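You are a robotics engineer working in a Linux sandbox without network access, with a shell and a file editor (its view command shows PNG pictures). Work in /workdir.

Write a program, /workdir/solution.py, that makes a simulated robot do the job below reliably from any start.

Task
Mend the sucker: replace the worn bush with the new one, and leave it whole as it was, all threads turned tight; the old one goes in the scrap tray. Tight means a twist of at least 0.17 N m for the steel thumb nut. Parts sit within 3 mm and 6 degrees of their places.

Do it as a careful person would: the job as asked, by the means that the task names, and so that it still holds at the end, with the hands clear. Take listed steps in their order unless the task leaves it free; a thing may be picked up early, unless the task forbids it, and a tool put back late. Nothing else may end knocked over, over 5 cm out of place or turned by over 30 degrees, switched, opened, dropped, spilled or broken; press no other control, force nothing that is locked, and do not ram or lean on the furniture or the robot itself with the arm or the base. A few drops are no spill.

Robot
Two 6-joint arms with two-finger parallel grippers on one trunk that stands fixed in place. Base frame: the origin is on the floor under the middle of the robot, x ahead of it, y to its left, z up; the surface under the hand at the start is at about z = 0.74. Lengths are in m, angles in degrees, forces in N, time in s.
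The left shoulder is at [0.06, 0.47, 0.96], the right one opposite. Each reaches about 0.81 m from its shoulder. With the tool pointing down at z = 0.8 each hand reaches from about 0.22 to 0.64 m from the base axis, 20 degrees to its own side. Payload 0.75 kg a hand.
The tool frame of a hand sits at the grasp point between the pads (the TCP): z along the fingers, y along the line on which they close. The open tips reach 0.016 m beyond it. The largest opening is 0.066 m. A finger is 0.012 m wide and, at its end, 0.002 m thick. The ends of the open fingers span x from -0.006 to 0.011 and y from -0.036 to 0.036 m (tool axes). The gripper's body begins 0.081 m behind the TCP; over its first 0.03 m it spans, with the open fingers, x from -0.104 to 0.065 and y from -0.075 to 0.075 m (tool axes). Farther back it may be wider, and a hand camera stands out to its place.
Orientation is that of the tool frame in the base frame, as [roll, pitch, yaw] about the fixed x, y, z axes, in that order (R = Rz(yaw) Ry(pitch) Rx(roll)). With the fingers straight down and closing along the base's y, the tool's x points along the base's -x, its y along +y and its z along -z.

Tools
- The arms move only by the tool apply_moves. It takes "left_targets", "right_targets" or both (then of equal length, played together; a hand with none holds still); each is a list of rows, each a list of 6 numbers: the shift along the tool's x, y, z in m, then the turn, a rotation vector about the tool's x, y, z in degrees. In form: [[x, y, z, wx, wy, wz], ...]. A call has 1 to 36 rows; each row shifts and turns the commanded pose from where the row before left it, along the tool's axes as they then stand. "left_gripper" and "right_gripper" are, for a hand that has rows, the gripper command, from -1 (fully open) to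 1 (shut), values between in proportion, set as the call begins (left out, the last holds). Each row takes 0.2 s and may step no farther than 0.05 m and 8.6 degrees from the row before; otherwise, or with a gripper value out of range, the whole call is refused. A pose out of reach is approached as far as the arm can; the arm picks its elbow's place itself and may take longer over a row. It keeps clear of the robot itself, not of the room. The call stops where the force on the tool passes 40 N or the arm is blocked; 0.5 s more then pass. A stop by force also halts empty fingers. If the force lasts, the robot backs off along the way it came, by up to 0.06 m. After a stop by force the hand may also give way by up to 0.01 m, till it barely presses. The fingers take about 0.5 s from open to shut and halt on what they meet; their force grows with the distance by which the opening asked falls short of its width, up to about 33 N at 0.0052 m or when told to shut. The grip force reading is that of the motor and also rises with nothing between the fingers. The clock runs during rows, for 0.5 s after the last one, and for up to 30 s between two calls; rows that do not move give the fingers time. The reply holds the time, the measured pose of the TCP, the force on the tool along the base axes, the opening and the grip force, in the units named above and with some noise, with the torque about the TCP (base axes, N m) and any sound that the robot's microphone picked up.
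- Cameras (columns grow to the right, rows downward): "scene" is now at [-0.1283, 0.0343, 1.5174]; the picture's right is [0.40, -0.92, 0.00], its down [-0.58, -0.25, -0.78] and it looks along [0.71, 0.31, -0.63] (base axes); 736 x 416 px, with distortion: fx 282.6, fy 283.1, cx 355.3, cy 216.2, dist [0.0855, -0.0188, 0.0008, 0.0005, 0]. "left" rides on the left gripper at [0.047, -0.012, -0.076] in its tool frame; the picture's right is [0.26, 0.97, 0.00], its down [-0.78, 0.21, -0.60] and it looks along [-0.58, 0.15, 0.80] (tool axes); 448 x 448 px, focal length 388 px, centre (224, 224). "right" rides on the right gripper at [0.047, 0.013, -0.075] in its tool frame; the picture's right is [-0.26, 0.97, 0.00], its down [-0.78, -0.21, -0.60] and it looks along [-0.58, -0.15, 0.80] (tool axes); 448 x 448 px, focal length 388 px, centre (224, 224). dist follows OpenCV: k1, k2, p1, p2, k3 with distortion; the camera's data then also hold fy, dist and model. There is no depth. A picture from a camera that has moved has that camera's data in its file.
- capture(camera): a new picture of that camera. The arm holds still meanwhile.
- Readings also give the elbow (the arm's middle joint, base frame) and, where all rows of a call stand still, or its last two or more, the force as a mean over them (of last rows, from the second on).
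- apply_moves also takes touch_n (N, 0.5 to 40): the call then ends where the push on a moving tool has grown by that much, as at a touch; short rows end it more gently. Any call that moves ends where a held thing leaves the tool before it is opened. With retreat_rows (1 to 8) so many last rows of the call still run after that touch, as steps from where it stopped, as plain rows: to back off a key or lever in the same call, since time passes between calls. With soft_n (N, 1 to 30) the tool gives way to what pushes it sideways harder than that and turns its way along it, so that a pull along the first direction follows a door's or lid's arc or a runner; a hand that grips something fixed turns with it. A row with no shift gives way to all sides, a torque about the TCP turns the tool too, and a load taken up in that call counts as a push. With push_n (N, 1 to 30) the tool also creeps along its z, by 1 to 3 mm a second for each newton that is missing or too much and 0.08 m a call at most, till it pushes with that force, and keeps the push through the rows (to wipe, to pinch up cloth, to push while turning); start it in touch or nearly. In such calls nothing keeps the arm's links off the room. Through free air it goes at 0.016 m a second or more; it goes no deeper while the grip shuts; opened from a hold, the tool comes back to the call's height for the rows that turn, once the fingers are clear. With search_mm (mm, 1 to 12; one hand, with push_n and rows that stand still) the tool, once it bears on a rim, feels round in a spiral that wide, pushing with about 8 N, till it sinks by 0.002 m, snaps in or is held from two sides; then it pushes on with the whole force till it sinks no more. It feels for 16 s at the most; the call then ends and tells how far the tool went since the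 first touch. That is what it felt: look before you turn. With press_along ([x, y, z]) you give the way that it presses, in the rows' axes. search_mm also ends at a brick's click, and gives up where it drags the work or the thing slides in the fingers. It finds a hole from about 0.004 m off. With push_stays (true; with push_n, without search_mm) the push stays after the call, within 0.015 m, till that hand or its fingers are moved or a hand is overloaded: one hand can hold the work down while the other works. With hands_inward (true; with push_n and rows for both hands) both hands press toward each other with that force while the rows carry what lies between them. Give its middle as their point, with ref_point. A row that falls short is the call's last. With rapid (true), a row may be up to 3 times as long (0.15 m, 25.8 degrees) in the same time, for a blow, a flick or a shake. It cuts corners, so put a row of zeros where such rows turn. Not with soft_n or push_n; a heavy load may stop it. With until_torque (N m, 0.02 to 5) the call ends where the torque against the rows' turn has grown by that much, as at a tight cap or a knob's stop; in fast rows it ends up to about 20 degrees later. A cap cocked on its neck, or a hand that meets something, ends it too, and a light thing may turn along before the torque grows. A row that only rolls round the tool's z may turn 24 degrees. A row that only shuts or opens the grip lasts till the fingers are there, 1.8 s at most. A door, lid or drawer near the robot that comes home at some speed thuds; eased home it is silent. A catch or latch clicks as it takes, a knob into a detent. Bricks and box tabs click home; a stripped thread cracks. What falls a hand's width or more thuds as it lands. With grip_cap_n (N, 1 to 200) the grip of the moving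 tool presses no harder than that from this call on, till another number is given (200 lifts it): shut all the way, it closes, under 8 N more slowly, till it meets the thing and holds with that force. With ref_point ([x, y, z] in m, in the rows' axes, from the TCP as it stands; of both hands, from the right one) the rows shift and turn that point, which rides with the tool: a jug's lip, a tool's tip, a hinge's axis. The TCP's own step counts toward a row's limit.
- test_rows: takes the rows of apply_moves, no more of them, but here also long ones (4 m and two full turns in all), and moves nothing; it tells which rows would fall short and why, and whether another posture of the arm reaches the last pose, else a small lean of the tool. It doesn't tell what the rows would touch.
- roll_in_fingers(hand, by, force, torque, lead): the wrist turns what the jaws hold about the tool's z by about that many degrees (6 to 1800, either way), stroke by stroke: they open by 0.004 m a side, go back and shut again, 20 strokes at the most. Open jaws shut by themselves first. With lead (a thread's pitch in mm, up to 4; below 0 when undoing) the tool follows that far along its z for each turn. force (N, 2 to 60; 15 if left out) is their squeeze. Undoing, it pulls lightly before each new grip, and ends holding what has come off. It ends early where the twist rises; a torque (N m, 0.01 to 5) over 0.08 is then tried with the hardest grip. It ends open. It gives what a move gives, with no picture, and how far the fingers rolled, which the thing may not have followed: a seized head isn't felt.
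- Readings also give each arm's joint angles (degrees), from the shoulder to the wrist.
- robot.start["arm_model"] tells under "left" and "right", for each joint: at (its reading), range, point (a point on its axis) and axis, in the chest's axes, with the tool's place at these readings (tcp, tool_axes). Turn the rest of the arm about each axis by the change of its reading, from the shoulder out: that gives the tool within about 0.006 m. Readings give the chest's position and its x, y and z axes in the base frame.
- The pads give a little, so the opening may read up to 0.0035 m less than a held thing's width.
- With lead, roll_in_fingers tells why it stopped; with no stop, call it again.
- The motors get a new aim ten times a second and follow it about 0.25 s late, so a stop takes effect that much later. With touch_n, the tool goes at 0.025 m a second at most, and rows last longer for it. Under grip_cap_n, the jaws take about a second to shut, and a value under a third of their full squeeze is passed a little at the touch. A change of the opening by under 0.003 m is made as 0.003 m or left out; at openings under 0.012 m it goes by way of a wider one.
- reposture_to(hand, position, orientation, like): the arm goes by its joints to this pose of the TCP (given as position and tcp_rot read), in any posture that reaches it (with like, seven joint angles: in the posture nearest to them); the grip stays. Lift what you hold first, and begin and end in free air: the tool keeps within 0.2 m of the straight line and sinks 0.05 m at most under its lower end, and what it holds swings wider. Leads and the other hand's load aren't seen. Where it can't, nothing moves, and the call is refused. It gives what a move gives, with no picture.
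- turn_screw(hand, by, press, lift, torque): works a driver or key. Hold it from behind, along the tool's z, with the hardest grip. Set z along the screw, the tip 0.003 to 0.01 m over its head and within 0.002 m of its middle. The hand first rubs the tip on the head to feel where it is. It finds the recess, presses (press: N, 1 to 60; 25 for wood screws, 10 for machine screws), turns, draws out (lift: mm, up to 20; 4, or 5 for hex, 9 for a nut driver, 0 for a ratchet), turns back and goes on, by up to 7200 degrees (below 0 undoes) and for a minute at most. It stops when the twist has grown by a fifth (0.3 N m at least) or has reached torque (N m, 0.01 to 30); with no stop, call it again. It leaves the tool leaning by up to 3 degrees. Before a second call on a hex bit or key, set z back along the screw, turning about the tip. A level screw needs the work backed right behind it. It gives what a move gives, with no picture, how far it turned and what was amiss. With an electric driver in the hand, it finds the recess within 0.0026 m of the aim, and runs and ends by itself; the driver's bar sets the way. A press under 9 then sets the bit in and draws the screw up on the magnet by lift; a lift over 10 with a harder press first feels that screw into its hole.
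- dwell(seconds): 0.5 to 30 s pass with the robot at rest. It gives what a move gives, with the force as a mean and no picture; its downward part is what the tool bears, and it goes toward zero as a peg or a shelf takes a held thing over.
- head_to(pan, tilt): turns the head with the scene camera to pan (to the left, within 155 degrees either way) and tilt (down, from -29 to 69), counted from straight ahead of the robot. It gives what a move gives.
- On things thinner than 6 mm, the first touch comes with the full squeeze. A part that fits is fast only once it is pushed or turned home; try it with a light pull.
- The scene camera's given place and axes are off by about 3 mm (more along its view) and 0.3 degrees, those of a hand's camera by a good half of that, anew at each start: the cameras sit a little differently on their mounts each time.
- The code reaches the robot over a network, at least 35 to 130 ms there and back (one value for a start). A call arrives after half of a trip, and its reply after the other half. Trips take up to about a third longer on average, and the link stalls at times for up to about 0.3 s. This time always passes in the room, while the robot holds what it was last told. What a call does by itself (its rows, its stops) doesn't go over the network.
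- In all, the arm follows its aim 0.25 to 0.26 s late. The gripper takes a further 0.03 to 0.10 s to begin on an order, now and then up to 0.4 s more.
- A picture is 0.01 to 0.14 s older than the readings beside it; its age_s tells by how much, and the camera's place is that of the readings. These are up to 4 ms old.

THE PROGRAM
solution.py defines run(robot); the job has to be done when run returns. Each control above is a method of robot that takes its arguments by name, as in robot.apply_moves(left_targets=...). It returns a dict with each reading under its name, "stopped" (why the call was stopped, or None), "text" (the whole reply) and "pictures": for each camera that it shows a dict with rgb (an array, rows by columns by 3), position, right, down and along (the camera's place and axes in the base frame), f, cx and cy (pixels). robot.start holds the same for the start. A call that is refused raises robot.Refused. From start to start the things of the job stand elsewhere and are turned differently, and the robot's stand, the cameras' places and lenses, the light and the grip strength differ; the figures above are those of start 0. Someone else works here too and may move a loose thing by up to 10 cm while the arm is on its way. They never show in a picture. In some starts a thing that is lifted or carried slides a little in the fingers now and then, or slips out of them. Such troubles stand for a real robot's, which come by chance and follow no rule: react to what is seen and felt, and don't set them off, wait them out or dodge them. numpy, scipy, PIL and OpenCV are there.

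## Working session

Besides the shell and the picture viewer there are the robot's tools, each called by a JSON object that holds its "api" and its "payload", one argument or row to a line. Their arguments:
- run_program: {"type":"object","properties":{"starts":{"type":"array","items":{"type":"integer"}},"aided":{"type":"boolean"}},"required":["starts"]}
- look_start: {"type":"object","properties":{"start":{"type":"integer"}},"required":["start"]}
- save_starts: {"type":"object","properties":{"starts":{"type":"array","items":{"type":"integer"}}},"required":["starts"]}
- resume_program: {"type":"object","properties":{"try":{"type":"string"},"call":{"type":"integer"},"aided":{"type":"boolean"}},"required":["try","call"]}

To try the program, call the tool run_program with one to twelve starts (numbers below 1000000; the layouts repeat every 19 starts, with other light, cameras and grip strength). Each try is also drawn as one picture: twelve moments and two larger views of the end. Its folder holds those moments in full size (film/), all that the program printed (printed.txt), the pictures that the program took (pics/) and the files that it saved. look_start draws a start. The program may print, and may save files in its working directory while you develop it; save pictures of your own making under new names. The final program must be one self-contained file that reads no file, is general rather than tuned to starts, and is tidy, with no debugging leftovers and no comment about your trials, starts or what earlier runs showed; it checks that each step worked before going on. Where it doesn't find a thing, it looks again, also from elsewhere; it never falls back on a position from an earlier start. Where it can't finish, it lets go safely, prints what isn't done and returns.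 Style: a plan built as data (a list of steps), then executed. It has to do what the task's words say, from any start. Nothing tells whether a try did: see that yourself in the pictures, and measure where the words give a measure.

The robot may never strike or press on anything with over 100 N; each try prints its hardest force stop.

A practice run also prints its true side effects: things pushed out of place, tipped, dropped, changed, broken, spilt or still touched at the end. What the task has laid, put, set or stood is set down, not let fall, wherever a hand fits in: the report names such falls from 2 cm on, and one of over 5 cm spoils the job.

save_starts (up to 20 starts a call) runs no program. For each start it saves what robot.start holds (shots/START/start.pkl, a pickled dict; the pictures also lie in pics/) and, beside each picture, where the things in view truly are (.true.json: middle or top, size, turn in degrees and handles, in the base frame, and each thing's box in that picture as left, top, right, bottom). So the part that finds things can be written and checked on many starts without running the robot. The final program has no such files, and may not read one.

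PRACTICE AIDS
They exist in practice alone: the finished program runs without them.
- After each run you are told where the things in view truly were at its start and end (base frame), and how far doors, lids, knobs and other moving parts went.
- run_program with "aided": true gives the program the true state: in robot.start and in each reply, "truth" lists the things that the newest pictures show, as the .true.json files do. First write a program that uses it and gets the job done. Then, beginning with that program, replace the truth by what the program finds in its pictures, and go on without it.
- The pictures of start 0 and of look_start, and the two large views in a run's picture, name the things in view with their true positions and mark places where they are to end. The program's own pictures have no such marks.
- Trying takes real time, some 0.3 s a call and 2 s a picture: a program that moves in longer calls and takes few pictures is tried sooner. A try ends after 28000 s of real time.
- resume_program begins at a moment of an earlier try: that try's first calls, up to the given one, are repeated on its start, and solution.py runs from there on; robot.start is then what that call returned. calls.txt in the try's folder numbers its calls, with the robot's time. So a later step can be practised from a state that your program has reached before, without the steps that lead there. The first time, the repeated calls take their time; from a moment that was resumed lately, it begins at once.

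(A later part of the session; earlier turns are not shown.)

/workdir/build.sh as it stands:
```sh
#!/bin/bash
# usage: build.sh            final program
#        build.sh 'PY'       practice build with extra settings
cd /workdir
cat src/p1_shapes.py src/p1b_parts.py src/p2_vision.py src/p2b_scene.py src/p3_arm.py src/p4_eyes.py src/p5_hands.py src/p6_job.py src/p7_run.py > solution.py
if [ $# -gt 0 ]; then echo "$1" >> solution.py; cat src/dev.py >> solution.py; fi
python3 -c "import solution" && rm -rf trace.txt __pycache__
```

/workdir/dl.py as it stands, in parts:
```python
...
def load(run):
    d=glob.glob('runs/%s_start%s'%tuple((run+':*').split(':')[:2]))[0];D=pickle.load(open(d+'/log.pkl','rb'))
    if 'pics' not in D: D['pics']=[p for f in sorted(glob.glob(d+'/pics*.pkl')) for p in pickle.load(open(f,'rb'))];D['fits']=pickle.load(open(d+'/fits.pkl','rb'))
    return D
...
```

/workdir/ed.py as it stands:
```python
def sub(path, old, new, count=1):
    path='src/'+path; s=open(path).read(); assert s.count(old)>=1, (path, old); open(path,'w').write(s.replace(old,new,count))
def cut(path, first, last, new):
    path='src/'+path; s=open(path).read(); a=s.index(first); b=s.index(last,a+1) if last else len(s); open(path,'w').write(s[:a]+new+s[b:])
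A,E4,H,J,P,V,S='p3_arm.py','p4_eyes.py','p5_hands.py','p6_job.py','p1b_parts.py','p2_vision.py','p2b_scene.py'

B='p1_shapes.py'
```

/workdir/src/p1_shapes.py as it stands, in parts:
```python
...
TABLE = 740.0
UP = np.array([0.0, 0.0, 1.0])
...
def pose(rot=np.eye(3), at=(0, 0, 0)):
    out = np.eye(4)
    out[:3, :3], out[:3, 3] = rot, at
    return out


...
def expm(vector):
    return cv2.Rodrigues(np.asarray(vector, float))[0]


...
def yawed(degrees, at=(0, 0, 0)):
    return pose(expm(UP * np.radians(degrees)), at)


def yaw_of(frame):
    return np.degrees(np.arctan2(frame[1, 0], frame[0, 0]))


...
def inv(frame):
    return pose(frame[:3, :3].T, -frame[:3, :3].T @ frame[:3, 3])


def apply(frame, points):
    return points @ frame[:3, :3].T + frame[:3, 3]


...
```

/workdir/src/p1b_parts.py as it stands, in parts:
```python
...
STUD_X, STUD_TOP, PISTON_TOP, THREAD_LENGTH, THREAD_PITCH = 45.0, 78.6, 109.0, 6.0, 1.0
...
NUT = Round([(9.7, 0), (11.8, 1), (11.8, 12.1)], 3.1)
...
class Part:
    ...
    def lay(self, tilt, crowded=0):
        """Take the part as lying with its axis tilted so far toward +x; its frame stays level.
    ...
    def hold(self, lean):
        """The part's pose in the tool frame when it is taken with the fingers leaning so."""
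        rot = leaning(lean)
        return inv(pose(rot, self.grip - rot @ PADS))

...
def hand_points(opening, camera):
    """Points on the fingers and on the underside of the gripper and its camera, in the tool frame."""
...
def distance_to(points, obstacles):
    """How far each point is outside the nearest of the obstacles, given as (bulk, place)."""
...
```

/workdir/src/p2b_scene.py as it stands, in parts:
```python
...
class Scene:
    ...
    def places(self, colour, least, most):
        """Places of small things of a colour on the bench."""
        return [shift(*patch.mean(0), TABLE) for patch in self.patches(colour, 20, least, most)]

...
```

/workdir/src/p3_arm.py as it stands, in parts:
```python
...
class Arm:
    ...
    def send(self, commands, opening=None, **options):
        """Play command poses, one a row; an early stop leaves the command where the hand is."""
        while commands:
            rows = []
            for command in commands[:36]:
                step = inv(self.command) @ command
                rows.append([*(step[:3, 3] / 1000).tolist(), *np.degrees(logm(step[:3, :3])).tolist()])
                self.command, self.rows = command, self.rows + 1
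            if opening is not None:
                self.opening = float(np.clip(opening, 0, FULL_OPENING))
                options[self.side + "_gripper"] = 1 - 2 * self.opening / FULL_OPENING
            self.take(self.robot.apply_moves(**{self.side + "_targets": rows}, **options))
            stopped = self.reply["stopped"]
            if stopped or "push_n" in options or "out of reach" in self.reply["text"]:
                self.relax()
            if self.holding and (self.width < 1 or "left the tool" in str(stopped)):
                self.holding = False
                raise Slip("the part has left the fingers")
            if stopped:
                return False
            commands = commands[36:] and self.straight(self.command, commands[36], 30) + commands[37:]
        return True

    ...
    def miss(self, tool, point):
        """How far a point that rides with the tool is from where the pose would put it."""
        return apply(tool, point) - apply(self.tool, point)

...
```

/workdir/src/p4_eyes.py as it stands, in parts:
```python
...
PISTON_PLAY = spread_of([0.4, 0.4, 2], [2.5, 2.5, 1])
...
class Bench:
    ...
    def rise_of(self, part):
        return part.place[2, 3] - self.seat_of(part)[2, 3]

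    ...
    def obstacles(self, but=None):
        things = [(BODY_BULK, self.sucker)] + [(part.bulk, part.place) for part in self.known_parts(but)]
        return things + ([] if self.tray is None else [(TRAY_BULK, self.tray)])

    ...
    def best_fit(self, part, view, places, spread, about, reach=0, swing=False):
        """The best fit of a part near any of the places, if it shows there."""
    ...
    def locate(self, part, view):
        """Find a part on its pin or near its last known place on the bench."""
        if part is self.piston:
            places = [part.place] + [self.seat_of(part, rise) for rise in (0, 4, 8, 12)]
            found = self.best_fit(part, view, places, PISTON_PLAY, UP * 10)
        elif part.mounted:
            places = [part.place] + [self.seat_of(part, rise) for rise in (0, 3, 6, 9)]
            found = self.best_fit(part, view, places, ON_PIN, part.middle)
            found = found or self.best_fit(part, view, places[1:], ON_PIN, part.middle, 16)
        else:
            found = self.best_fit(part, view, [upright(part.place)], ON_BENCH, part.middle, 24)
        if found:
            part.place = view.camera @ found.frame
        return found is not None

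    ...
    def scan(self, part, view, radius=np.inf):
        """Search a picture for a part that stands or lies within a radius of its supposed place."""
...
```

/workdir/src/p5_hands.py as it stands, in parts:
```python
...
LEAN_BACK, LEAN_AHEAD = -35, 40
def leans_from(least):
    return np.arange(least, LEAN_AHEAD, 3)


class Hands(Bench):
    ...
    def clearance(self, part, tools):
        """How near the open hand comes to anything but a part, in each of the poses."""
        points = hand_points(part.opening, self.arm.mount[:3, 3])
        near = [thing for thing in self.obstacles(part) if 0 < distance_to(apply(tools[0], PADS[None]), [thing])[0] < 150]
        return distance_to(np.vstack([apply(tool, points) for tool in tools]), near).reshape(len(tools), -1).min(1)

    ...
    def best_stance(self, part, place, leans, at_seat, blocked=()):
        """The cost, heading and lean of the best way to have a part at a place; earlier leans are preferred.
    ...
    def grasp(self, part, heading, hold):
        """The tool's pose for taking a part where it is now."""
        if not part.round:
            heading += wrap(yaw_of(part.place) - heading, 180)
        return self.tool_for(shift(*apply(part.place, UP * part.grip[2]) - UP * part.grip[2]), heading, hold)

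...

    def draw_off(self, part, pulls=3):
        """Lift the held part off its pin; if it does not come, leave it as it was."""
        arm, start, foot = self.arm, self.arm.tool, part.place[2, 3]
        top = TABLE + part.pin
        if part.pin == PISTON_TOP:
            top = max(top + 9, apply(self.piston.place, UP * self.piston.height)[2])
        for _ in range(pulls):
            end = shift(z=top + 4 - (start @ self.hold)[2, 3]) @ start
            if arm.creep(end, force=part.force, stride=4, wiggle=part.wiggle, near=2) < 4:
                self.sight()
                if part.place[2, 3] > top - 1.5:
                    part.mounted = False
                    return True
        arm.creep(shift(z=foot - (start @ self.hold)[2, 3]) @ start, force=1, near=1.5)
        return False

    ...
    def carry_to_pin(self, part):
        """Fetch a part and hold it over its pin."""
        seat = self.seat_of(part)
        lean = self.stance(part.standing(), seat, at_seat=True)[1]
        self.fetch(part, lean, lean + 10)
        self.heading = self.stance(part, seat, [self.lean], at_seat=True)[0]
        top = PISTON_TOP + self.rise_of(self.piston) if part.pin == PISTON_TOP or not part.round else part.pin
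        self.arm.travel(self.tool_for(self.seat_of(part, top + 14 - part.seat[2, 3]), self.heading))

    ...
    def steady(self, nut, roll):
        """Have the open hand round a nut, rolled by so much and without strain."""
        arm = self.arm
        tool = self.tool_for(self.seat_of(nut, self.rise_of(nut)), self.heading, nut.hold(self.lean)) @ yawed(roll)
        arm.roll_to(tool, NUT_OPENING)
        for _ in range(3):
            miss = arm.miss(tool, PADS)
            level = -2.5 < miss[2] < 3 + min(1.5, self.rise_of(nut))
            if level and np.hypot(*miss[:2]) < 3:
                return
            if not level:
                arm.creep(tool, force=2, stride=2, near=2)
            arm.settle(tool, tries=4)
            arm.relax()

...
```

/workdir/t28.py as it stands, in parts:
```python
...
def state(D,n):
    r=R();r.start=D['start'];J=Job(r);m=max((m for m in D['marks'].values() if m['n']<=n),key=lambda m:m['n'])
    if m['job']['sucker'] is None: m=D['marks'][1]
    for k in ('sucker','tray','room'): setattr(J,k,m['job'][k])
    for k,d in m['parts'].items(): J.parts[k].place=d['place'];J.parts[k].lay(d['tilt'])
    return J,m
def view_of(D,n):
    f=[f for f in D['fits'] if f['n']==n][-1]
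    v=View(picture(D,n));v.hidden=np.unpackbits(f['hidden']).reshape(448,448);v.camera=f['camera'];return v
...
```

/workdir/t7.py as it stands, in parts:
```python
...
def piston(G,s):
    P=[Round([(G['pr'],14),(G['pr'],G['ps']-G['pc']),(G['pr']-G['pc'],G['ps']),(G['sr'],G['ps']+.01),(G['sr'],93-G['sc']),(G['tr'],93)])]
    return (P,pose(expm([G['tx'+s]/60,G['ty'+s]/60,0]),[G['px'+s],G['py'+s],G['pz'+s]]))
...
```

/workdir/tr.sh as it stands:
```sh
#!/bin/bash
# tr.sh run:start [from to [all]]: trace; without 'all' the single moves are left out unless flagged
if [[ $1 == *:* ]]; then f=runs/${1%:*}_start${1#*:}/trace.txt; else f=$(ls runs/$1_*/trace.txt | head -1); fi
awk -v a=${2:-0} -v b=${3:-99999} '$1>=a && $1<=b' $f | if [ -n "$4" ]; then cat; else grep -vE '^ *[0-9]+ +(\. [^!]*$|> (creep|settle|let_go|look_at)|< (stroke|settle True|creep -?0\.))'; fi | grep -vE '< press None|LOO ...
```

```bash
cd /workdir && cat t23.py t28.py; ls runs; df -h /workdir | tail -1
```

```text
import sys,pickle,json,glob,time
src=''.join(open(f'src/{n}.py').read() for n in 'p1_shapes p1b_parts p2_vision p2b_scene p3_arm p4_eyes p5_hands p6_job'.split());exec(src)
class R: pass
def job(k,xy=(540,170),yaw=-90):
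    r=R();r.start=pickle.load(open(f'shots/{k}/start.pkl','rb'));J=Job(r);J.sucker=yawed(yaw,(*xy,TABLE))
    p=J.piston;p.place=J.seat_of(p);p.mounted=True
    return J
if __name__=='__main__':
    J=job(7);p=J.parts['new bush']
    def show(p):
        t=time.time();h,l=J.way_to_take(p,3,[]);tool=J.grasp(p,h,p.hold(l))
        return f"c{p.crowded} h{h:.0f} l{l} cl{min(99,J.clearance(p,[tool])[0]):.0f} sp{J.arm.chain.spare(tool):.0f}"
    for xy in ((31,56),(51,61),(64,65),(95,81),(-31,104)):
        p.lay(0);p.place=J.sucker@shift(*xy);t=time.time();print(xy,show(p),round(time.time()-t,2))
    for xy in ((7,64),(0,45),(30,45),(0,-45),(30,-50),(100,0)):
        row=[]
        for yaw in (-110,-80,-56,-20,10,40):
            p.lay(67);p.place=yawed(yaw,apply(J.sucker,np.array([*xy,0.])));row.append(show(p))
        print(xy,' | '.join(row))
    p.place=None;p=J.parts['plate']
    for xy in ((0,60),(0,-60),(40,-80)):
        row=[]
        for yaw in (-110,-90,-70):
            p.lay(0);p.place=yawed(yaw,apply(J.sucker,np.array([*xy,0.])));row.append(show(p))
        print(xy,' | '.join(row))
# offline scans on logged pictures: t28.py RUN:START name from to
import sys,pickle,glob,time,re
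from dl import load,picture
exec(''.join(open(f'src/{n}.py').read() for n in 'p1_shapes p1b_parts p2_vision p2b_scene p3_arm p4_eyes p5_hands p6_job'.split()))
class R: pass
def state(D,n):
    r=R();r.start=D['start'];J=Job(r);m=max((m for m in D['marks'].values() if m['n']<=n),key=lambda m:m['n'])
    if m['job']['sucker'] is None: m=D['marks'][1]
    for k in ('sucker','tray','room'): setattr(J,k,m['job'][k])
    for k,d in m['parts'].items(): J.parts[k].place=d['place'];J.parts[k].lay(d['tilt'])
    return J,m
def view_of(D,n):
    f=[f for f in D['fits'] if f['n']==n][-1]
    v=View(picture(D,n));v.hidden=np.unpackbits(f['hidden']).reshape(448,448);v.camera=f['camera'];return v
def test(run,names,every=1):
    D=load(run);r,s=run.split(':');seen=set();res=[]
    truth={n:x.get('truth') for n,_,_,x in D['log']}
    for l in open(f'runs/{r}_start{s}/trace.txt'):
        m=re.match(r' *(\d+) +< scan (.*?) (True|False)',l)
        if not m or m[1] in seen or not re.search(names,m[2]): continue
        seen.add(m[1]);n=int(m[1]);J,mk=state(D,n);p=J.parts[m[2]];v=view_of(D,n)
        T=[t for t in truth[n] or [] if 'centre' in t and p.name.split()[-1] in t['name'] and ('bush' not in p.name or p.name==t['name']) and t['centre'][2]>.7]
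        W=J.sucker@inv(D['true_sucker'])
        T=[(apply(W,1000*np.array(t['centre'])),t['tilt']) for t in T]
        T=[t for t in T if v.unblocked(apply(inv(v.camera),t[0][None]),J.solids(v,p))[0]]
        if not T and len(seen)%every: continue
        p.place=J.sucker;t=time.time();ok=J.scan(p,v);t=time.time()-t
        if ok:
            c=apply(p.place,p.middle);good=[x for x in T if level_distance(x[0],c)<10]
            res.append(f"{n}:{p.name[:3]}:"+(('ok' if abs(abs(p.tilt)-good[0][1])<15 or p.form is RING and abs(abs(p.tilt)%180-good[0][1]%180)<15 else f'TILT{p.tilt}/{good[0][1]}') if good else f'FALSE{np.round(apply(inv(J.sucker),c)[:2]).astype(int).tolist()}'))
        else: res.append(f"{n}:MISS" if T else '-')
    print(run,f'{t:.1f}s' if res else '',*res,flush=True)
if __name__=='__main__':
    for run in sys.argv[3:]: test(run,sys.argv[1],int(sys.argv[2]))
002_start0
003_start1
004_start4
005_start4
006_start4
007_start4
008_start0
009_start0
010_start0
011_start0
012_start0
013_start0
014_start0
015_start0
016_start0
017_start0
018_start0
019_start0
020_start0
021_start0
022_start0
023_start0
024_start0
025_start0
026_start0
027_start0
027_start3
027_start9
028_start0
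047_start1
047_start12
047_start13
047_start14
047_start16
047_start18
047_start2
047_start4
047_start5
047_start6
047_start8
047_start9
048_start0
048_start10
048_start11
048_start13
048_start15
048_start16
048_start17
048_start18
048_start3
048_start7
049_start19
049_start20
049_start22
049_start24
049_start26
049_start28
049_start29
049_start32
049_start34
049_start35
049_start36
049_start37
/dev/vda        252G  4.9G   77G   6% /
```

```bash
cd /workdir && cat > t32.py <<'E'
from t28 import *
D=load('049:36');J,m=state(D,963);p=J.parts['first nut'];v=view_of(D,963)
for s,d in m['arms'].items():
    for k,x in d.items(): setattr(J.arms[s],k,x)
p.place=J.sucker;print(J.scan(p,v),p.tilt,apply(inv(J.sucker),p.place[:3,3]),yaw_of(p.place))
for c in (0,1):
    p.lay(p.tilt,c)
    leans=np.arange(LEAN_BACK, LEAN_AHEAD + 1, 5)[::np.sign(p.tilt)]
    cost,h,l=J.best_stance(p,p.place,leans_from(0) if c else leans,False)
    print(c,cost,h,l,J.clearance(p,[J.grasp(p,h,p.hold(l))]),p.opening,p.grip)
for h in range(-180,120,15):
    print(h,[round(J.clearance(p,[J.grasp(p,h,p.hold(l))])[0]) for l in (0,10,20,30,39)])
E
python3 t32.py
```

```text
True -90 [ 48.82 -38.43  -0.72] -123.82886446291708
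0 214.27461695981455 -123.82886446291707 0 [-9.8] 38.6 [ 0.    0.   11.78]
1 178.11188259254865 -120.73926088777947 0 [-10.28] 38.6 [ 0.    0.   11.78]
-180 [-19, -19, -19, -19, -19]
-165 [-19, -18, -17, -18, -18]
-150 [-16, -17, -17, -17, -16]
-135 [-14, -13, -15, -16, -19]
-120 [-11, -14, -17, -18, -21]
-105 [-13, -17, -20, -23, -23]
-90 [-19, -19, -20, -21, -22]
-75 [-17, -18, -17, -17, -17]
-60 [-17, -19, -16, -14, -13]
-45 [-18, -17, -17, -17, -16]
-30 [-19, -18, -18, -18, -18]
-15 [-19, -19, -19, -19, -19]
0 [-19, -20, -20, -20, -20]
15 [-19, -20, -19, -19, -19]
30 [-18, -17, -17, -18, -19]
45 [-14, -15, -15, -14, -16]
60 [-11, -11, -11, -12, -13]
75 [-16, -11, -10, -10, -10]
90 [-19, -19, -16, -14, -12]
105 [-19, -17, -16, -17, -17]
```

```bash
cd /workdir && cat >> t32.py <<'E'
print(J.sucker)
for h,l in ((0,30),(0,10),(-15,20)):
    tool=J.grasp(p,h,p.hold(l));pts=hand_points(p.opening,J.arm.mount[:3,3])
    for b,pl in J.obstacles(p):
        d=distance_to(apply(tool,pts),[(b,pl)]);k=d.argmin()
        if d[k]<15: print(h,l,b[:1],np.round(d[k]),np.round(pts[k]),np.round(apply(inv(J.sucker)@tool,pts[k])))
E
python3 t32.py | tail -22
```

```text
15 [-19, -20, -19, -19, -19]
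30 [-18, -17, -17, -18, -19]
45 [-14, -15, -15, -14, -16]
60 [-11, -11, -11, -12, -13]
75 [-16, -11, -10, -10, -10]
90 [-19, -19, -16, -14, -12]
105 [-19, -17, -16, -17, -17]
[[  0.     1.     0.   539.1 ]
 [ -1.     0.     0.   171.76]
 [  0.     0.     1.   740.  ]
 [  0.     0.     0.     1.  ]]
0 30 [(0, 0, 64, 27, 0, 17)] 6.0 [-2. 23. 16.] [ 26. -33.   9.]
0 30 [(0, 0, 58, 19, 0, 8)] 14.0 [-2. 23. 16.] [ 26. -33.   9.]
0 30 [(0, 0, 0, 0, 75, 26)] -20.0 [  8. -23.  16.] [ 72. -41.   5.]
0 10 [(0, 0, 64, 27, 0, 17)] 3.0 [-17.  40. -25.] [  9. -26.  51.]
0 10 [(0, 0, 58, 19, 0, 8)] 4.0 [-23.  41. -43.] [  7. -23.  70.]
0 10 [(0, 0, 0, 0, np.float64(17.000000000000004), np.float64(30.0))] 8.0 [-23.  41. -43.] [  7. -23.  70.]
0 10 [(0, 0, 0, 0, 75, 26)] -20.0 [  8. -23.  16.] [ 72. -43.   6.]
-15 20 [(0, 0, 64, 27, 0, 17)] -0.0 [-15.  38. -21.] [ 13. -24.  47.]
-15 20 [(0, 0, 58, 19, 0, 8)] 4.0 [-18.  41. -30.] [ 10. -23.  57.]
-15 20 [(0, 0, 0, 0, np.float64(17.000000000000004), np.float64(30.0))] 8.0 [-18.  41. -30.] [ 10. -23.  57.]
-15 20 [(0, 0, 0, 0, 75, 26)] -19.0 [  3. -23.  16.] [ 71. -44.   7.]
```

```bash
cd /workdir && python3 - <<'E'
import json,glob
for k in range(19):
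    f=glob.glob(f'shots/{k}/pics/*scene*.true.json')[0];T=json.load(open(f))
    T=T if isinstance(T,list) else T.get('things',T)
    out=[]
    for t in T:
        if any(w in t['name'] for w in('tray','new bush','cover plate')): out.append((t['name'][:9],t.get('centre') or t.get('top'),t.get('size'),t.get('yaw')))
    print(k,*[f"{n} {[round(1000*x) for x in c[:2]]} {[round(1000*x) for x in s] if 'tray' in n or 'scrap' in n else ''} {y}" for n,c,s,y in out])
E
python3 - <<'E'
import os;os.chdir('/workdir')
from t28 import *
D=load('049:36');J,m=state(D,963);print(J.tray[:3,3])
E
```

```text
0 new bush [333, 271]  20.0 blue cove [509, 255]  -45.0 scrap tra [516, -134] [120, 90] -56.0 scrap tra [516, -134] [130, 100, 25] -56.0
1 new bush [515, 53]  96.0 blue cove [540, 170]  -90.0 scrap tra [270, -110] [120, 90] -101.0 scrap tra [270, -110] [130, 100, 25] -101.0
2 new bush [337, 218]  -172.0 blue cove [509, 255]  -45.0 scrap tra [516, -134] [120, 90] -56.0 scrap tra [516, -134] [130, 100, 25] -56.0
3 new bush [574, 238]  -24.0 blue cove [540, 120]  -90.0 scrap tra [270, -160] [120, 90] -101.0 scrap tra [270, -160] [130, 100, 25] -101.0
4 new bush [662, 236]  -79.0 blue cove [540, 170]  -90.0 scrap tra [270, -110] [120, 90] -101.0 scrap tra [270, -110] [130, 100, 25] -101.0
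5 new bush [608, 408]  48.0 blue cove [540, 170]  -90.0 scrap tra [270, -110] [120, 90] -101.0 scrap tra [270, -110] [130, 100, 25] -101.0
6 new bush [599, 261]  -88.0 blue cove [540, 170]  -90.0 scrap tra [270, -110] [120, 90] -101.0 scrap tra [270, -110] [130, 100, 25] -101.0
7 blue cove [540, 170]  -90.0 scrap tra [270, -110] [120, 90] -101.0 scrap tra [270, -110] [130, 100, 25] -101.0
8 new bush [472, 100]  139.0 blue cove [540, 120]  -90.0 scrap tra [270, -160] [120, 90] -101.0 scrap tra [270, -160] [130, 100, 25] -101.0
9 new bush [372, 324]  66.0 blue cove [580, 255]  -45.0 scrap tra [587, -134] [120, 90] -56.0 scrap tra [587, -134] [130, 100, 25] -56.0
10 new bush [644, 201]  26.0 blue cove [540, 170]  -90.0 scrap tra [270, -110] [120, 90] -101.0 scrap tra [270, -110] [130, 100, 25] -101.0
11 new bush [601, 119]  163.0 blue cove [540, 170]  -90.0 scrap tra [270, -110] [120, 90] -101.0 scrap tra [270, -110] [130, 100, 25] -101.0
12 new bush [555, 252]  111.0 blue cove [540, 120]  -90.0 scrap tra [270, -160] [120, 90] -101.0 scrap tra [270, -160] [130, 100, 25] -101.0
13 new bush [492, 171]  -142.0 blue cove [590, 220]  -90.0 scrap tra [320, -60] [120, 90] -101.0 scrap tra [320, -60] [130, 100, 25] -101.0
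14 new bush [331, 201]  -157.0 blue cove [509, 255]  -45.0 scrap tra [516, -134] [120, 90] -56.0 scrap tra [516, -134] [130, 100, 25] -56.0
15 new bush [605, 106]  -56.0 blue cove [540, 170]  -90.0 scrap tra [270, -110] [120, 90] -101.0 scrap tra [270, -110] [130, 100, 25] -101.0
16 new bush [457, 131]  26.0 blue cove [540, 120]  -90.0 scrap tra [270, -160] [120, 90] -101.0 scrap tra [270, -160] [130, 100, 25] -101.0
17 new bush [621, 75]  72.0 blue cove [540, 170]  -90.0 scrap tra [487, 43] [120, 90] -56.0 scrap tra [487, 43] [130, 100, 25] -56.0
18 new bush [609, 305]  20.0 blue cove [540, 170]  -90.0 scrap tra [270, -110] [120, 90] -101.0 scrap tra [270, -110] [130, 100, 25] -101.0
[490.04  45.49 740.  ]
```

```bash
cd /workdir && ./tr.sh 049:37 470 520 | cut -c1-200; grep -n "worn\|dropped" runs/049_start37/*.txt | grep -v trace | head
```

```text
482 < see_held worn bush 0.58/202 moved [-0.1 0.1 0.3] [-0.6 5 0] foot [-1 -1.4 122.9] tilt 5.0 | true [0 0] foot 120 tilt 5
482 < sight 0.70/232 corr [0.1 0.2 0.2] [-0.1 0.1 0]
482 < stance (-70.22,17.04)
484 > set_down @[277 -263.9 4] 10 <function red at 0x7f023f31ede0>
484 < stance (-70.10,17.04)
486 !! DROP worn bush
487 ! apply_moves HEARD thud None None None clock 650.6
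487 foot [277.2 -266 119.9] hd -71 lag [0.1 -0.9 -0.7 -0.1 0.4 0.2] eff -6.4 w 49.1 g 0 F [1 -2 5] Tz 0.02 tw -0.00 !HEARD thud 
487 < set_down RAISED Slip drop
487 STEP RAISED drop
487 > recover
490 > retrieve worn bush
490 > search worn bush
492 < scan worn bush True 0.80/254 foot [277.8 -265 2.5] mid [277.8 -265.1] tilt 0.3 | true [277 -265] foot 4 tilt 0
492 ##### scrap worn bush
492 < stance (-70.10,12)
492 < stance (-70.10,12)
492 > reach_for worn bush 12
494 < scan worn bush True 0.74/242 foot [277.5 -265.6 3.9] mid [277.5 -265.6] tilt 0.1 | true [277 -265] foot 4 tilt 0
496 < locate worn bush True 0.69/248 foot [277.4 -265.7 3.7] mid [277.4 -265.7] tilt 0.1 | true [277 -265] foot 4 tilt 0
498 < creep -1.59
502 < creep -9.20
503 < see_held worn bush 0.56/206 moved [-1.1 0 0.1] [0.1 -0.8 -0] foot [286.1 -261.4 33] tilt 3.1 | true [285 -261] foot 32 tilt 2
503 < stance (-70.10,11.19)
505 > set_down @[277.1 -266.3 4] 10 <function red at 0x7f023f31ede0>
505 < stance (-70.32,11.19)
507 < see_held worn bush 0.55/206 moved [0 0 -0.1] [0.2 0.2 -0] foot [274.6 -266.4 15.5] tilt 0.9 | true [274 -266] foot 14 tilt 2
513 < creep 9.82
517 < locate worn bush True 0.74/244 foot [274.1 -266.8 3.6] mid [274.1 -266.8] tilt 0.2 | true [274 -266] foot 4 tilt 0
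517 == 10 @call 517 clock 692.5
517 ##### press_piston
519 < sight 0.76/712 corr [0 0.3 0.5] [0 0 0.1]
519 < locate piston True 0.69/213 foot [0 -0.2 15.9] mid [-0.9 0.8] tilt 1.7 | true [-1 1] foot 16 tilt 2
519 == 11 @call 519 clock 697.9
519 ##### put_on new bush
519 > carry_to_pin new bush
519 < stance (-40.86,6)
519 > reach_for new bush 6
runs/049_start37/printed.txt:3:[487] scrap worn bush: drop
```

```bash
cd /workdir && for r in runs/047_* runs/048_* runs/049_*; do echo -n "${r#runs/}: "; grep "the held thing left" $r/trace.txt | grep -v "apply_moves" | wc -l | tr '\n' ' '; grep -c "RAISED Slip the part" $r/trace.txt | tr '\n' ' '; grep "STEP RAISED" $r/trace.txt | grep -v "RAISED drop" | sed -E 's/ +/ /g; s/STEP RAISED//; s/the part has left the fingers/SLIP/' | tr '\n' ';' | cut -c1-260; echo; done
```

```text
047_start1: 0 0  584  the plate is not in its seat; 606  the plate is not in its seat;

047_start12: 0 0  40  the cup does not come off;

047_start13: 0 0  397  the fingers have come off the second nut; 427  the fingers could not be put round the second nut; 618  the left hand has been forced off its way; 625  the left hand has been forced off its way; 632  the left hand has been forced off its way; 639  the lef

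047_start14: 0 1  495  SLIP; 547  the plate is not in its seat;

047_start16: 0 0  561  the plate does not come off;

047_start18: 0 1  37  the cup does not come off; 416  the worn bush does not come off; 604  SLIP; 647  the fingers could not be put round the second nut; 665  the left hand has been forced off its way; 672  the left hand has been forced off its way;

047_start2: 0 0 
047_start4: 0 0 
047_start5: 0 2  373  SLIP;

047_start6: 0 0 
047_start8: 0 0 
047_start9: 0 0  35  the cup does not come off; 560  the plate is not in its seat; 583  the plate is not in its seat; 604  the plate is not in its seat;

048_start0: 0 0  957  the cup is nowhere to be seen;1025  the cup is nowhere to be seen;1139  the cup is nowhere to be seen;1191  the cup is nowhere to be seen;

048_start10: 0 2  358  SLIP; 562  the left hand has been forced off its way; 655  the left hand has been forced off its way; 672  the left hand has been forced off its way; 690  the left hand has been forced off its way; 706  the left hand has been forced off its way;

048_start11: 0 0 
048_start13: 0 0  596  the left hand was stopped on its way; 646  the worn bush is nowhere to be seen; 808  the worn bush is nowhere to be seen; 856  the worn bush is nowhere to be seen;

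048_start15: 0 0  522  the left hand has been forced off its way; 531  the left hand has been forced off its way; 540  the left hand has been forced off its way; 549  the left hand has been forced off its way;

048_start16: 0 0  572  the fingers could not be put round the worn bush; 847  the fingers could not be put round the new bush;1373  the left hand has been forced off its way;1380  the left hand has been forced off its way;1387  the left hand has been forced off its way;1394  t

048_start17: 0 2  386  SLIP; 616  the fingers could not be put round the worn bush; 735  the fingers could not be put round the worn bush; 869  the fingers could not be put round the worn bush; 891  something is in the way of the worn bush;

048_start18: 0 0  377  the fingers have come off the second nut; 946  the left hand was stopped on its way; 979  the fingers missed the ring;

048_start3: 0 0 1100  the fingers missed the cup;1110  the fingers missed the cup;1120  the fingers missed the cup;1130  the fingers missed the cup;

048_start7: 0 0  658  something is in the way of the second nut;1008  the fingers missed the cup;

049_start19: 0 0 
049_start20: 0 0  463  SLIP; 571  the piston is not to be seen; 576  the piston is not to be seen; 581  the piston is not to be seen; 586  the piston is not to be seen; 591  the piston is not to be seen;

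049_start22: 0 2  403  SLIP;

049_start24: 0 0  853  the fingers have come off the first nut;

049_start26: 0 0  612  the fingers missed the plate;

049_start28: 0 0 
049_start29: 0 0 
049_start32: 0 0 
049_start34: 0 2  338  SLIP; 546  the fingers could not be put round the new bush; 766  the plate does not go home; 874  the plate does not go home; 982  the plate does not go home;1085  the plate does not go home;1196  the plate does not go home;

049_start35: 0 2  454  SLIP; 750  the worn bush is nowhere to be seen; 933  the worn bush is nowhere to be seen; 982  the worn bush is nowhere to be seen;1031  the worn bush is nowhere to be seen;1080  the worn bush is nowhere to be seen;

049_start36: 0 6  755  SLIP; 958  SLIP; 965  the left hand was stopped on its way; 969  the left hand was stopped on its way; 973  the left hand was stopped on its way;

049_start37: 0 0  47  the cup does not come off;1122  the ring is nowhere to be seen;1278  the ring is nowhere to be seen;1352  the ring is nowhere to be seen;1400  the ring is nowhere to be seen;1460  the ring is nowhere to be seen;
```

```bash
cd /workdir && cp -r src src_ctx9 && python3 - <<'E'
from ed import *
sub(E4,'''            found = self.best_fit(part, view, places, PISTON_PLAY, UP * 10)
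''','''            found = self.best_fit(part, view, places, PISTON_PLAY, UP * 10)
            if not found or found.score < 0.55:
                tilts = [yawed(way) @ pose(expm([0, 0.075, 0])) @ yawed(-way) for way in range(0, 360, 45)]
                places += [place @ tilt for place in places[1::2] for tilt in tilts]
                found = self.best_fit(part, view, places, PISTON_PLAY, UP * 10)
''')
sub(H,'def draw_off(self, part, pulls=3):','def draw_off(self, part, pulls=5):')
sub(H,'''        top = TABLE + part.pin
        if part.pin == PISTON_TOP:
            top = max(top + 9, apply(self.piston.place, UP * self.piston.height)[2])
''','''        top = TABLE + STUD_TOP
        if part.form is not NUT:
            top = max(TABLE + PISTON_TOP + 9, apply(self.piston.place, UP * self.piston.height)[2])
''')
sub(H,"top = PISTON_TOP + self.rise_of(self.piston) if part.pin == PISTON_TOP or not part.round else part.pin","top = STUD_TOP if part.form is NUT else PISTON_TOP + self.rise_of(self.piston)")
E
cat > t33.py <<'E'
from t28 import *
D=load('049:20')
for l in open('runs/049_start20/trace.txt'):
    m=re.match(r' *(\d+) +< locate piston',l)
    if m:
        n=int(m[1]);J,mk=state(D,n);v=view_of(D,n);t=time.time();ok=J.locate(J.piston,v)
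        print(n,ok,np.round(apply(inv(J.sucker)@J.piston.place,np.array([[0,0,0],[0,0,46.5]])),1).tolist(),round(time.time()-t,1),l.split('piston')[1].strip())
E
python3 t33.py; cat runs/04[789]_*/trace.txt | grep "< locate piston" | awk '{split($6,a,"/"); print a[1]}' | sort | uniq -c | awk '{printf "%s:%s ",$2,$1}'
```

```text
67 True [[-0.4, -0.2, 24.7], [0.7, 1.0, 71.1]] 0.2 True  0.73/167 foot [-0.4 -0.2 24.7] mid [0.7 1. ] tilt 2.0 | true [1. 1.] foot 25 tilt 2
69 True [[-0.3, -0.1, 27.2], [0.5, 0.4, 73.7]] 0.2 True  0.75/174 foot [-0.3 -0.1 27.2] mid [0.5 0.4] tilt 1.2 | true [1. 1.] foot 25 tilt 2
71 True [[-0.4, -0.3, 25.2], [0.7, 0.8, 71.7]] 0.2 True  0.72/169 foot [-0.4 -0.2 26.2] mid [0.6 0.6] tilt 1.5 | true [1. 1.] foot 25 tilt 2
88 True [[0.2, -0.1, 16.0], [0.3, -0.2, 62.5]] 0.2 True  0.73/149 foot [ 0.1 -0.1 16. ] mid [ 0.2 -0.2] tilt 0.2 | true [0. 0.] foot 16 tilt 0
571 True [[0.3, -0.3, 16.6], [-3.2, 1.0, 62.9]] 1.2 False  0.23/212 foot [ 0.1 -0.1 16. ] mid [ 0.2 -0.2] tilt 0.2 | true [-3.  1.] foot 16 tilt 5
576 True [[0.4, -0.3, 16.6], [-3.2, 1.0, 62.9]] 1.2 False  0.24/213 foot [ 0.1 -0.1 16. ] mid [ 0.2 -0.2] tilt 0.2 | true [-3.  1.] foot 16 tilt 5
581 True [[0.5, 0.1, 15.5], [-3.0, 1.4, 61.8]] 0.9 False  0.28/214 foot [ 0.1 -0.1 16. ] mid [ 0.2 -0.2] tilt 0.2 | true [-3.  1.] foot 16 tilt 5
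586 True [[0.4, 0.1, 15.2], [-3.0, 1.5, 61.6]] 0.8 False  0.24/214 foot [ 0.1 -0.1 16. ] mid [ 0.2 -0.2] tilt 0.2 | true [-3.  1.] foot 16 tilt 5
591 True [[0.1, -0.2, 16.8], [-3.3, 1.0, 63.2]] 0.8 False  0.25/213 foot [ 0.1 -0.1 16. ] mid [ 0.2 -0.2] tilt 0.2 | true [-3.  1.] foot 16 tilt 5
0.00:1 0.23:1 0.24:2 0.25:1 0.28:1 0.35:1 0.38:2 0.40:1 0.41:1 0.43:3 0.44:1 0.45:3 0.46:1 0.47:4 0.48:7 0.49:3 0.50:5 0.51:7 0.52:6 0.53:5 0.54:8 0.55:1 0.56:10 0.57:11 0.58:10 0.59:12 0.60:12 0.61:12 0.62:12 0.63:10 0.64:5 0.65:7 0.66:12 0.67:10 0.68:17 0.69:9 0.70:15 0.71:12 0.72:18 0.73:18 0.74:19 0.75:21 0.76:20 0.77:24 0.78:31 0.79:15 0.80:24 0.81:11 0.82:9 0.83:4 0.84:8 0.85:2 0.86:2 
```

```bash
cd /workdir && ./tr.sh 049:24 835 862 all | cut -c1-170; ./build.sh 'TRIES=5'; rm -rf runs/00* runs/01* runs/02*
```

```text
835 pads [-46.1 0.4 77.9] hd -134 lag [-0.1 0.1 -0.1 0 0.4 0.3] eff 0.8 w 23.0 g 10 F [-4 3 0] Tz 0.08 tw 0.08 
835 < stroke -45 45 rose 0.3 rise 1.0
836 pads [-45.4 -0.3 79.1] hd -45 lag [-0.1 -0.3 0 0 0 -0.3] eff -2.2 w 33.1 g 0 F [9 -5 0] Tz -0.02 tw -0.03 
836 > creep @[-42.5 0 88.5] force=2 stride=2 near=2
837 pads [-44.1 -1.7 77.8] hd -44 lag [-0.1 -0.8 0.1 -0.1 -0.1 0.1] eff -6.9 w 33.1 g 0 F [6 -2 3] Tz 0.03 tw 0.02 
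837 < creep 1.27
837 > settle @[-42.5 0 88.5] tries=4
839 pads [-45.7 -0.3 77.8] hd -133 lag [0 0 0.2 0 0.3 0.8] eff -0.4 w 23.0 g 7 F [-1 1 -0] Tz 0.07 tw 0.10 
839 < stroke -45 45 rose 0.3 rise 0.8
840 pads [-44.5 -1.1 78.3] hd -45 lag [0 -0.3 0.2 0 -0.1 -0.4] eff -2.6 w 33.1 g 0 F [8 -6 1] Tz -0.01 tw -0.05 
841 pads [-45.5 -0.4 78] hd -134 lag [0 -0.3 0.3 0.1 0.3 0.6] eff -2.6 w 23.0 g 9 F [-1 2 2] Tz 0.01 tw 0.05 
841 < stroke -45 45 rose -0.3 rise 0.5
842 pads [-44.1 -1.5 77.7] hd -45 lag [0 -0.3 0.3 0.1 -0.2 -0.6] eff -2.7 w 33.1 g 0 F [-7 4 -1] Tz -0.02 tw -0.06 
843 pads [-45.6 0.1 77.9] hd -134 lag [0 -0.3 0.3 0 0.2 0.6] eff -2.7 w 23.0 g 9 F [-4 2 0] Tz 0.04 tw 0.07 
843 < stroke -45 45 rose 0.1 rise 0.2
844 pads [-43.9 -1.1 79.4] hd -45 lag [0 -0.4 0.1 0.1 0 -0.5] eff -3.5 w 33.1 g 0 F [6 -4 2] Tz 0.0 tw -0.04 
844 > creep @[-42.5 0 87.8] force=2 stride=2 near=2
845 pads [-43.8 -1 79.2] hd -44 lag [0 -0.8 0.1 0.1 -0.1 -0.3] eff -7.1 w 33.1 g 0 F [0 -1 3] Tz 0.0 tw -0.03 
846 pads [-43.6 -1.1 79.1] hd -44 lag [0 -1.2 0.1 0 -0.3 -0.1] eff -10.1 w 33.1 g 0 F [-1 0 4] Tz -0.04 tw -0.03 
847 pads [-45.1 -3.6 73.7] hd -44 lag [0 -0.9 0 -0.1 -0.1 -0.1] eff -7.7 w 33.1 g 0 F [-10 6 1] Tz -0.05 tw -0.03 
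847 < creep -2.13
847 > settle @[-42.5 0 87.8] tries=4
848 pads [-44.8 -3.1 73.4] hd -44 lag [0 -0.6 -0.4 -0.1 0.6 -0.1] eff -5.5 w 33.1 g 0 F [-16 9 1] Tz -0.04 tw -0.02 
850 pads [-48.7 2.5 73.6] hd -133 lag [-0.4 0.1 -0.1 -0.1 0 1.2] eff 0.7 w 23.4 g 10 F [9 -4 0] Tz 0.12 tw 0.17 
850 < stroke -45 45 rose 0.6 rise 0.0
851 pads [-45.1 -2.7 73.3] hd -45 lag [0 0.1 0.3 0 -0.1 -0.7] eff 0.6 w 33.5 g 0 F [17 -9 -0] Tz 0.02 tw -0.06 
853 pads [-54.5 7.3 76.1] hd -132 lag [0 0 0 0 0 0.1] eff 0.2 w 19.4 g 26 F [12 -6 1] Tz 0.02 tw 0.00 
853 < stroke RAISED Trouble the fingers have come off the first nut
853 STEP RAISED the fingers have come off the first nut
853 > recover
855 pads [-54.7 6.7 76.6] hd -132 lag [0 0 -0.1 0 0.3 0] eff -0.2 w 34.2 g 0 F [-12 7 -1] Tz -0.03 tw -0.01 
856 pads [-54.4 6.8 146.7] hd -132 lag [0 0.8 0.6 0.1 -0.2 0.1] eff 6.8 w 34.2 g 0 F [4 -2 -6] Tz 0.0 tw 0.01 
856 ##### screw_on first nut
856 > reach_for first nut
857 pads [-47.7 -0.4 103.8] hd -90 lag [-0.2 -1 -0.2 -0.1 0.3 -0.3] eff -8.1 w 38.2 g 0 F [2 0 5] Tz -0.02 tw -0.02 
858 < sight 0.64/656 corr [-0.1 0 -0.6] [0 0 0]
858 < locate first nut True 0.69/110 foot [-44.6 -0.4 67.5] mid [-44.8 -0.4] tilt 1.1 | true [-45 0] foot 68 tilt 0 yaw -131
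859 pads [-44.6 -0.3 81.3] hd -90 lag [-0.2 -0.9 -0.1 -0.1 0 -0.2] eff -7.9 w 38.2 g 0 F [2 0 4] Tz -0.05 tw -0.03 
860 < sight 0.63/572 corr [-0.2 0.1 0] [0 0 0]
860 < locate first nut True 0.61/110 foot [-44.6 -0.6 67.4] mid [-44.6 -0.5] tilt 1.0 | true [-45 0] foot 68 tilt 0 yaw -131
860 > creep @[-42.7 -0.5 86.9] force=3 near=1
861 pads [-44.6 -0.2 79.2] hd -89 lag [-0.2 -0.7 -0.7 -0.1 0.6 -0.2] eff -6.2 w 38.2 g 0 F [1 -1 4] Tz -0.02 tw -0.02 
862 pads [-45.1 -0.9 75.9] hd -89 lag [-0.2 -0.7 -0.8 -0.1 0.7 -0.2] eff -6.2 w 38.2 g 0 F [2 -1 5] Tz -0.03 tw -0.02 
```

```bash
cd /workdir && ./tr.sh 047:13 388 398 all | cut -c1-150; echo; ./tr.sh 048:18 368 377 all | cut -c1-150
```

```text
388 pads [44.8 -0.5 79.7] hd -27 lag [0.1 0.2 -0.1 -0.5 0.1 -1.2] eff 1.2 w 23.2 g 33 F [-5 3 1] Tz -0.04 tw -0.17 
388 < stroke 30 -30 rose 0.7 rise 5.7
389 pads [45.3 0.6 80] hd -86 lag [0.1 0.2 -0.1 -0.1 0 0.2] eff 1.3 w 32.8 g 0 F [1 -1 -3] Tz -0.01 tw -0.00 
390 pads [45 -0.1 80.1] hd -26 lag [0 0 0.2 -0.2 -0.3 -0.2] eff 0.1 w 22.4 g 33 F [7 -4 1] Tz -0.09 tw -0.06 
390 < stroke 30 -30 rose 0.2 rise 5.8
391 pads [43.5 0.7 80.2] hd -86 lag [-0.1 0.1 0.1 -0.1 0.1 0.2] eff 0.5 w 32.4 g 0 F [1 -1 -2] Tz 0.01 tw 0.03 
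392 pads [44.7 -0.6 81.8] hd -25 lag [0 0.2 -0.4 -0.3 0.6 -0.1] eff 1.2 w 22.4 g 33 F [-17 10 -2] Tz 0.03 tw 0.01 
392 < stroke 30 -30 rose 1.7 rise 6.0
393 pads [44.6 1.5 81.8] hd -86 lag [0 0.1 -0.2 0 0 0.2] eff 0.6 w 33.2 g 0 F [13 -7 -1] Tz -0.02 tw 0.01 
394 pads [46.8 -1.2 81] hd -26 lag [0.1 0.1 0 -0.1 0 -0.6] eff 0.6 w 22.4 g 32 F [6 -4 0] Tz -0.07 tw -0.08 
394 < stroke 30 -30 rose -0.8 rise 6.0
396 pads [44.9 -0.6 80.1] hd -86 lag [0.1 0.1 0 -0.2 0.2 0.3] eff 0.9 w 33.2 g 0 F [-9 6 -3] Tz 0.01 tw 0.01 
397 pads [44.1 -1.2 80.6] hd -57 lag [0 -0.1 0.3 -0.1 0.1 -1.6] eff -0.6 w 5.6 g 33 F [-4 2 -0] Tz -0.25 tw -0.24 
397 < stroke RAISED Trouble the fingers have come off the second nut
397 STEP RAISED the fingers have come off the second nut
397 > recover
398 ! reposture_to HEARD thud, thud, thud, thud None None None clock 586.7

368 pads [46.4 2.9 89.2] hd -88 lag [0.2 1 -0.3 0 -0.1 -0] eff 8.0 w 33.0 g 0 F [12 -10 -5] Tz 0.01 tw -0.01 
369 pads [42.6 1 89.7] hd -88 lag [0 0.6 0.3 0 -0.2 -0.2] eff 4.8 w 33.0 g 0 F [4 -3 -5] Tz 0.01 tw -0.01 
370 pads [42.5 0.9 89.6] hd -88 lag [0 0.7 0.2 -0.3 -0.1 -0.1] eff 5.1 w 33.0 g 0 F [17 -12 -4] Tz -0.02 tw -0.03 
371 > creep @[44.6 -0.3 92.6] force=2 stride=2 near=2
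372 pads [41.6 0 88.4] hd -88 lag [-0.1 -0.9 0.1 0.1 -0.1 0.1] eff -7.3 w 33.0 g 0 F [2 -1 2] Tz 0.04 tw 0.04 
373 pads [42.3 -0.5 87.9] hd -88 lag [-0.1 -1.2 0.2 0 0.1 0.2] eff -9.6 w 33.0 g 0 F [-2 1 2] Tz 0.0 tw 0.03 
374 pads [41.6 -1.5 82.3] hd -88 lag [-0.1 -1.1 0.3 0.1 0.2 0.1] eff -8.4 w 33.0 g 0 F [-9 6 3] Tz 0.01 tw 0.04 
374 < creep 1.80
374 > settle @[44.6 -0.3 92.6] tries=4
375 pads [43.1 0.4 81.4] hd -88 lag [-0.1 -1 0.4 -0.2 0.1 -0.1] eff -7.9 w 33.0 g 0 F [-2 3 2] Tz -0.03 tw -0.01 
377 pads [40.4 -10 78.8] hd -31 lag [0.3 -0.1 0.5 -0.3 1.9 -3.2] eff -1.0 w 19.8 g 33 F [-2 2 9] Tz -0.42 tw -0.50 
377 < stroke RAISED Trouble the fingers have come off the second nut
377 STEP RAISED the fingers have come off the second nut
377 > recover
```

```bash
cd /workdir && python3 - <<'E'
from ed import *
sub(H,"level = -2.5 < miss[2] < 3 + min(1.5, self.rise_of(nut))","level = -3 < miss[2] < 2 + min(2.5, self.rise_of(nut))")
E
./build.sh 'TRIES=5'
```

```text
(no output)
```

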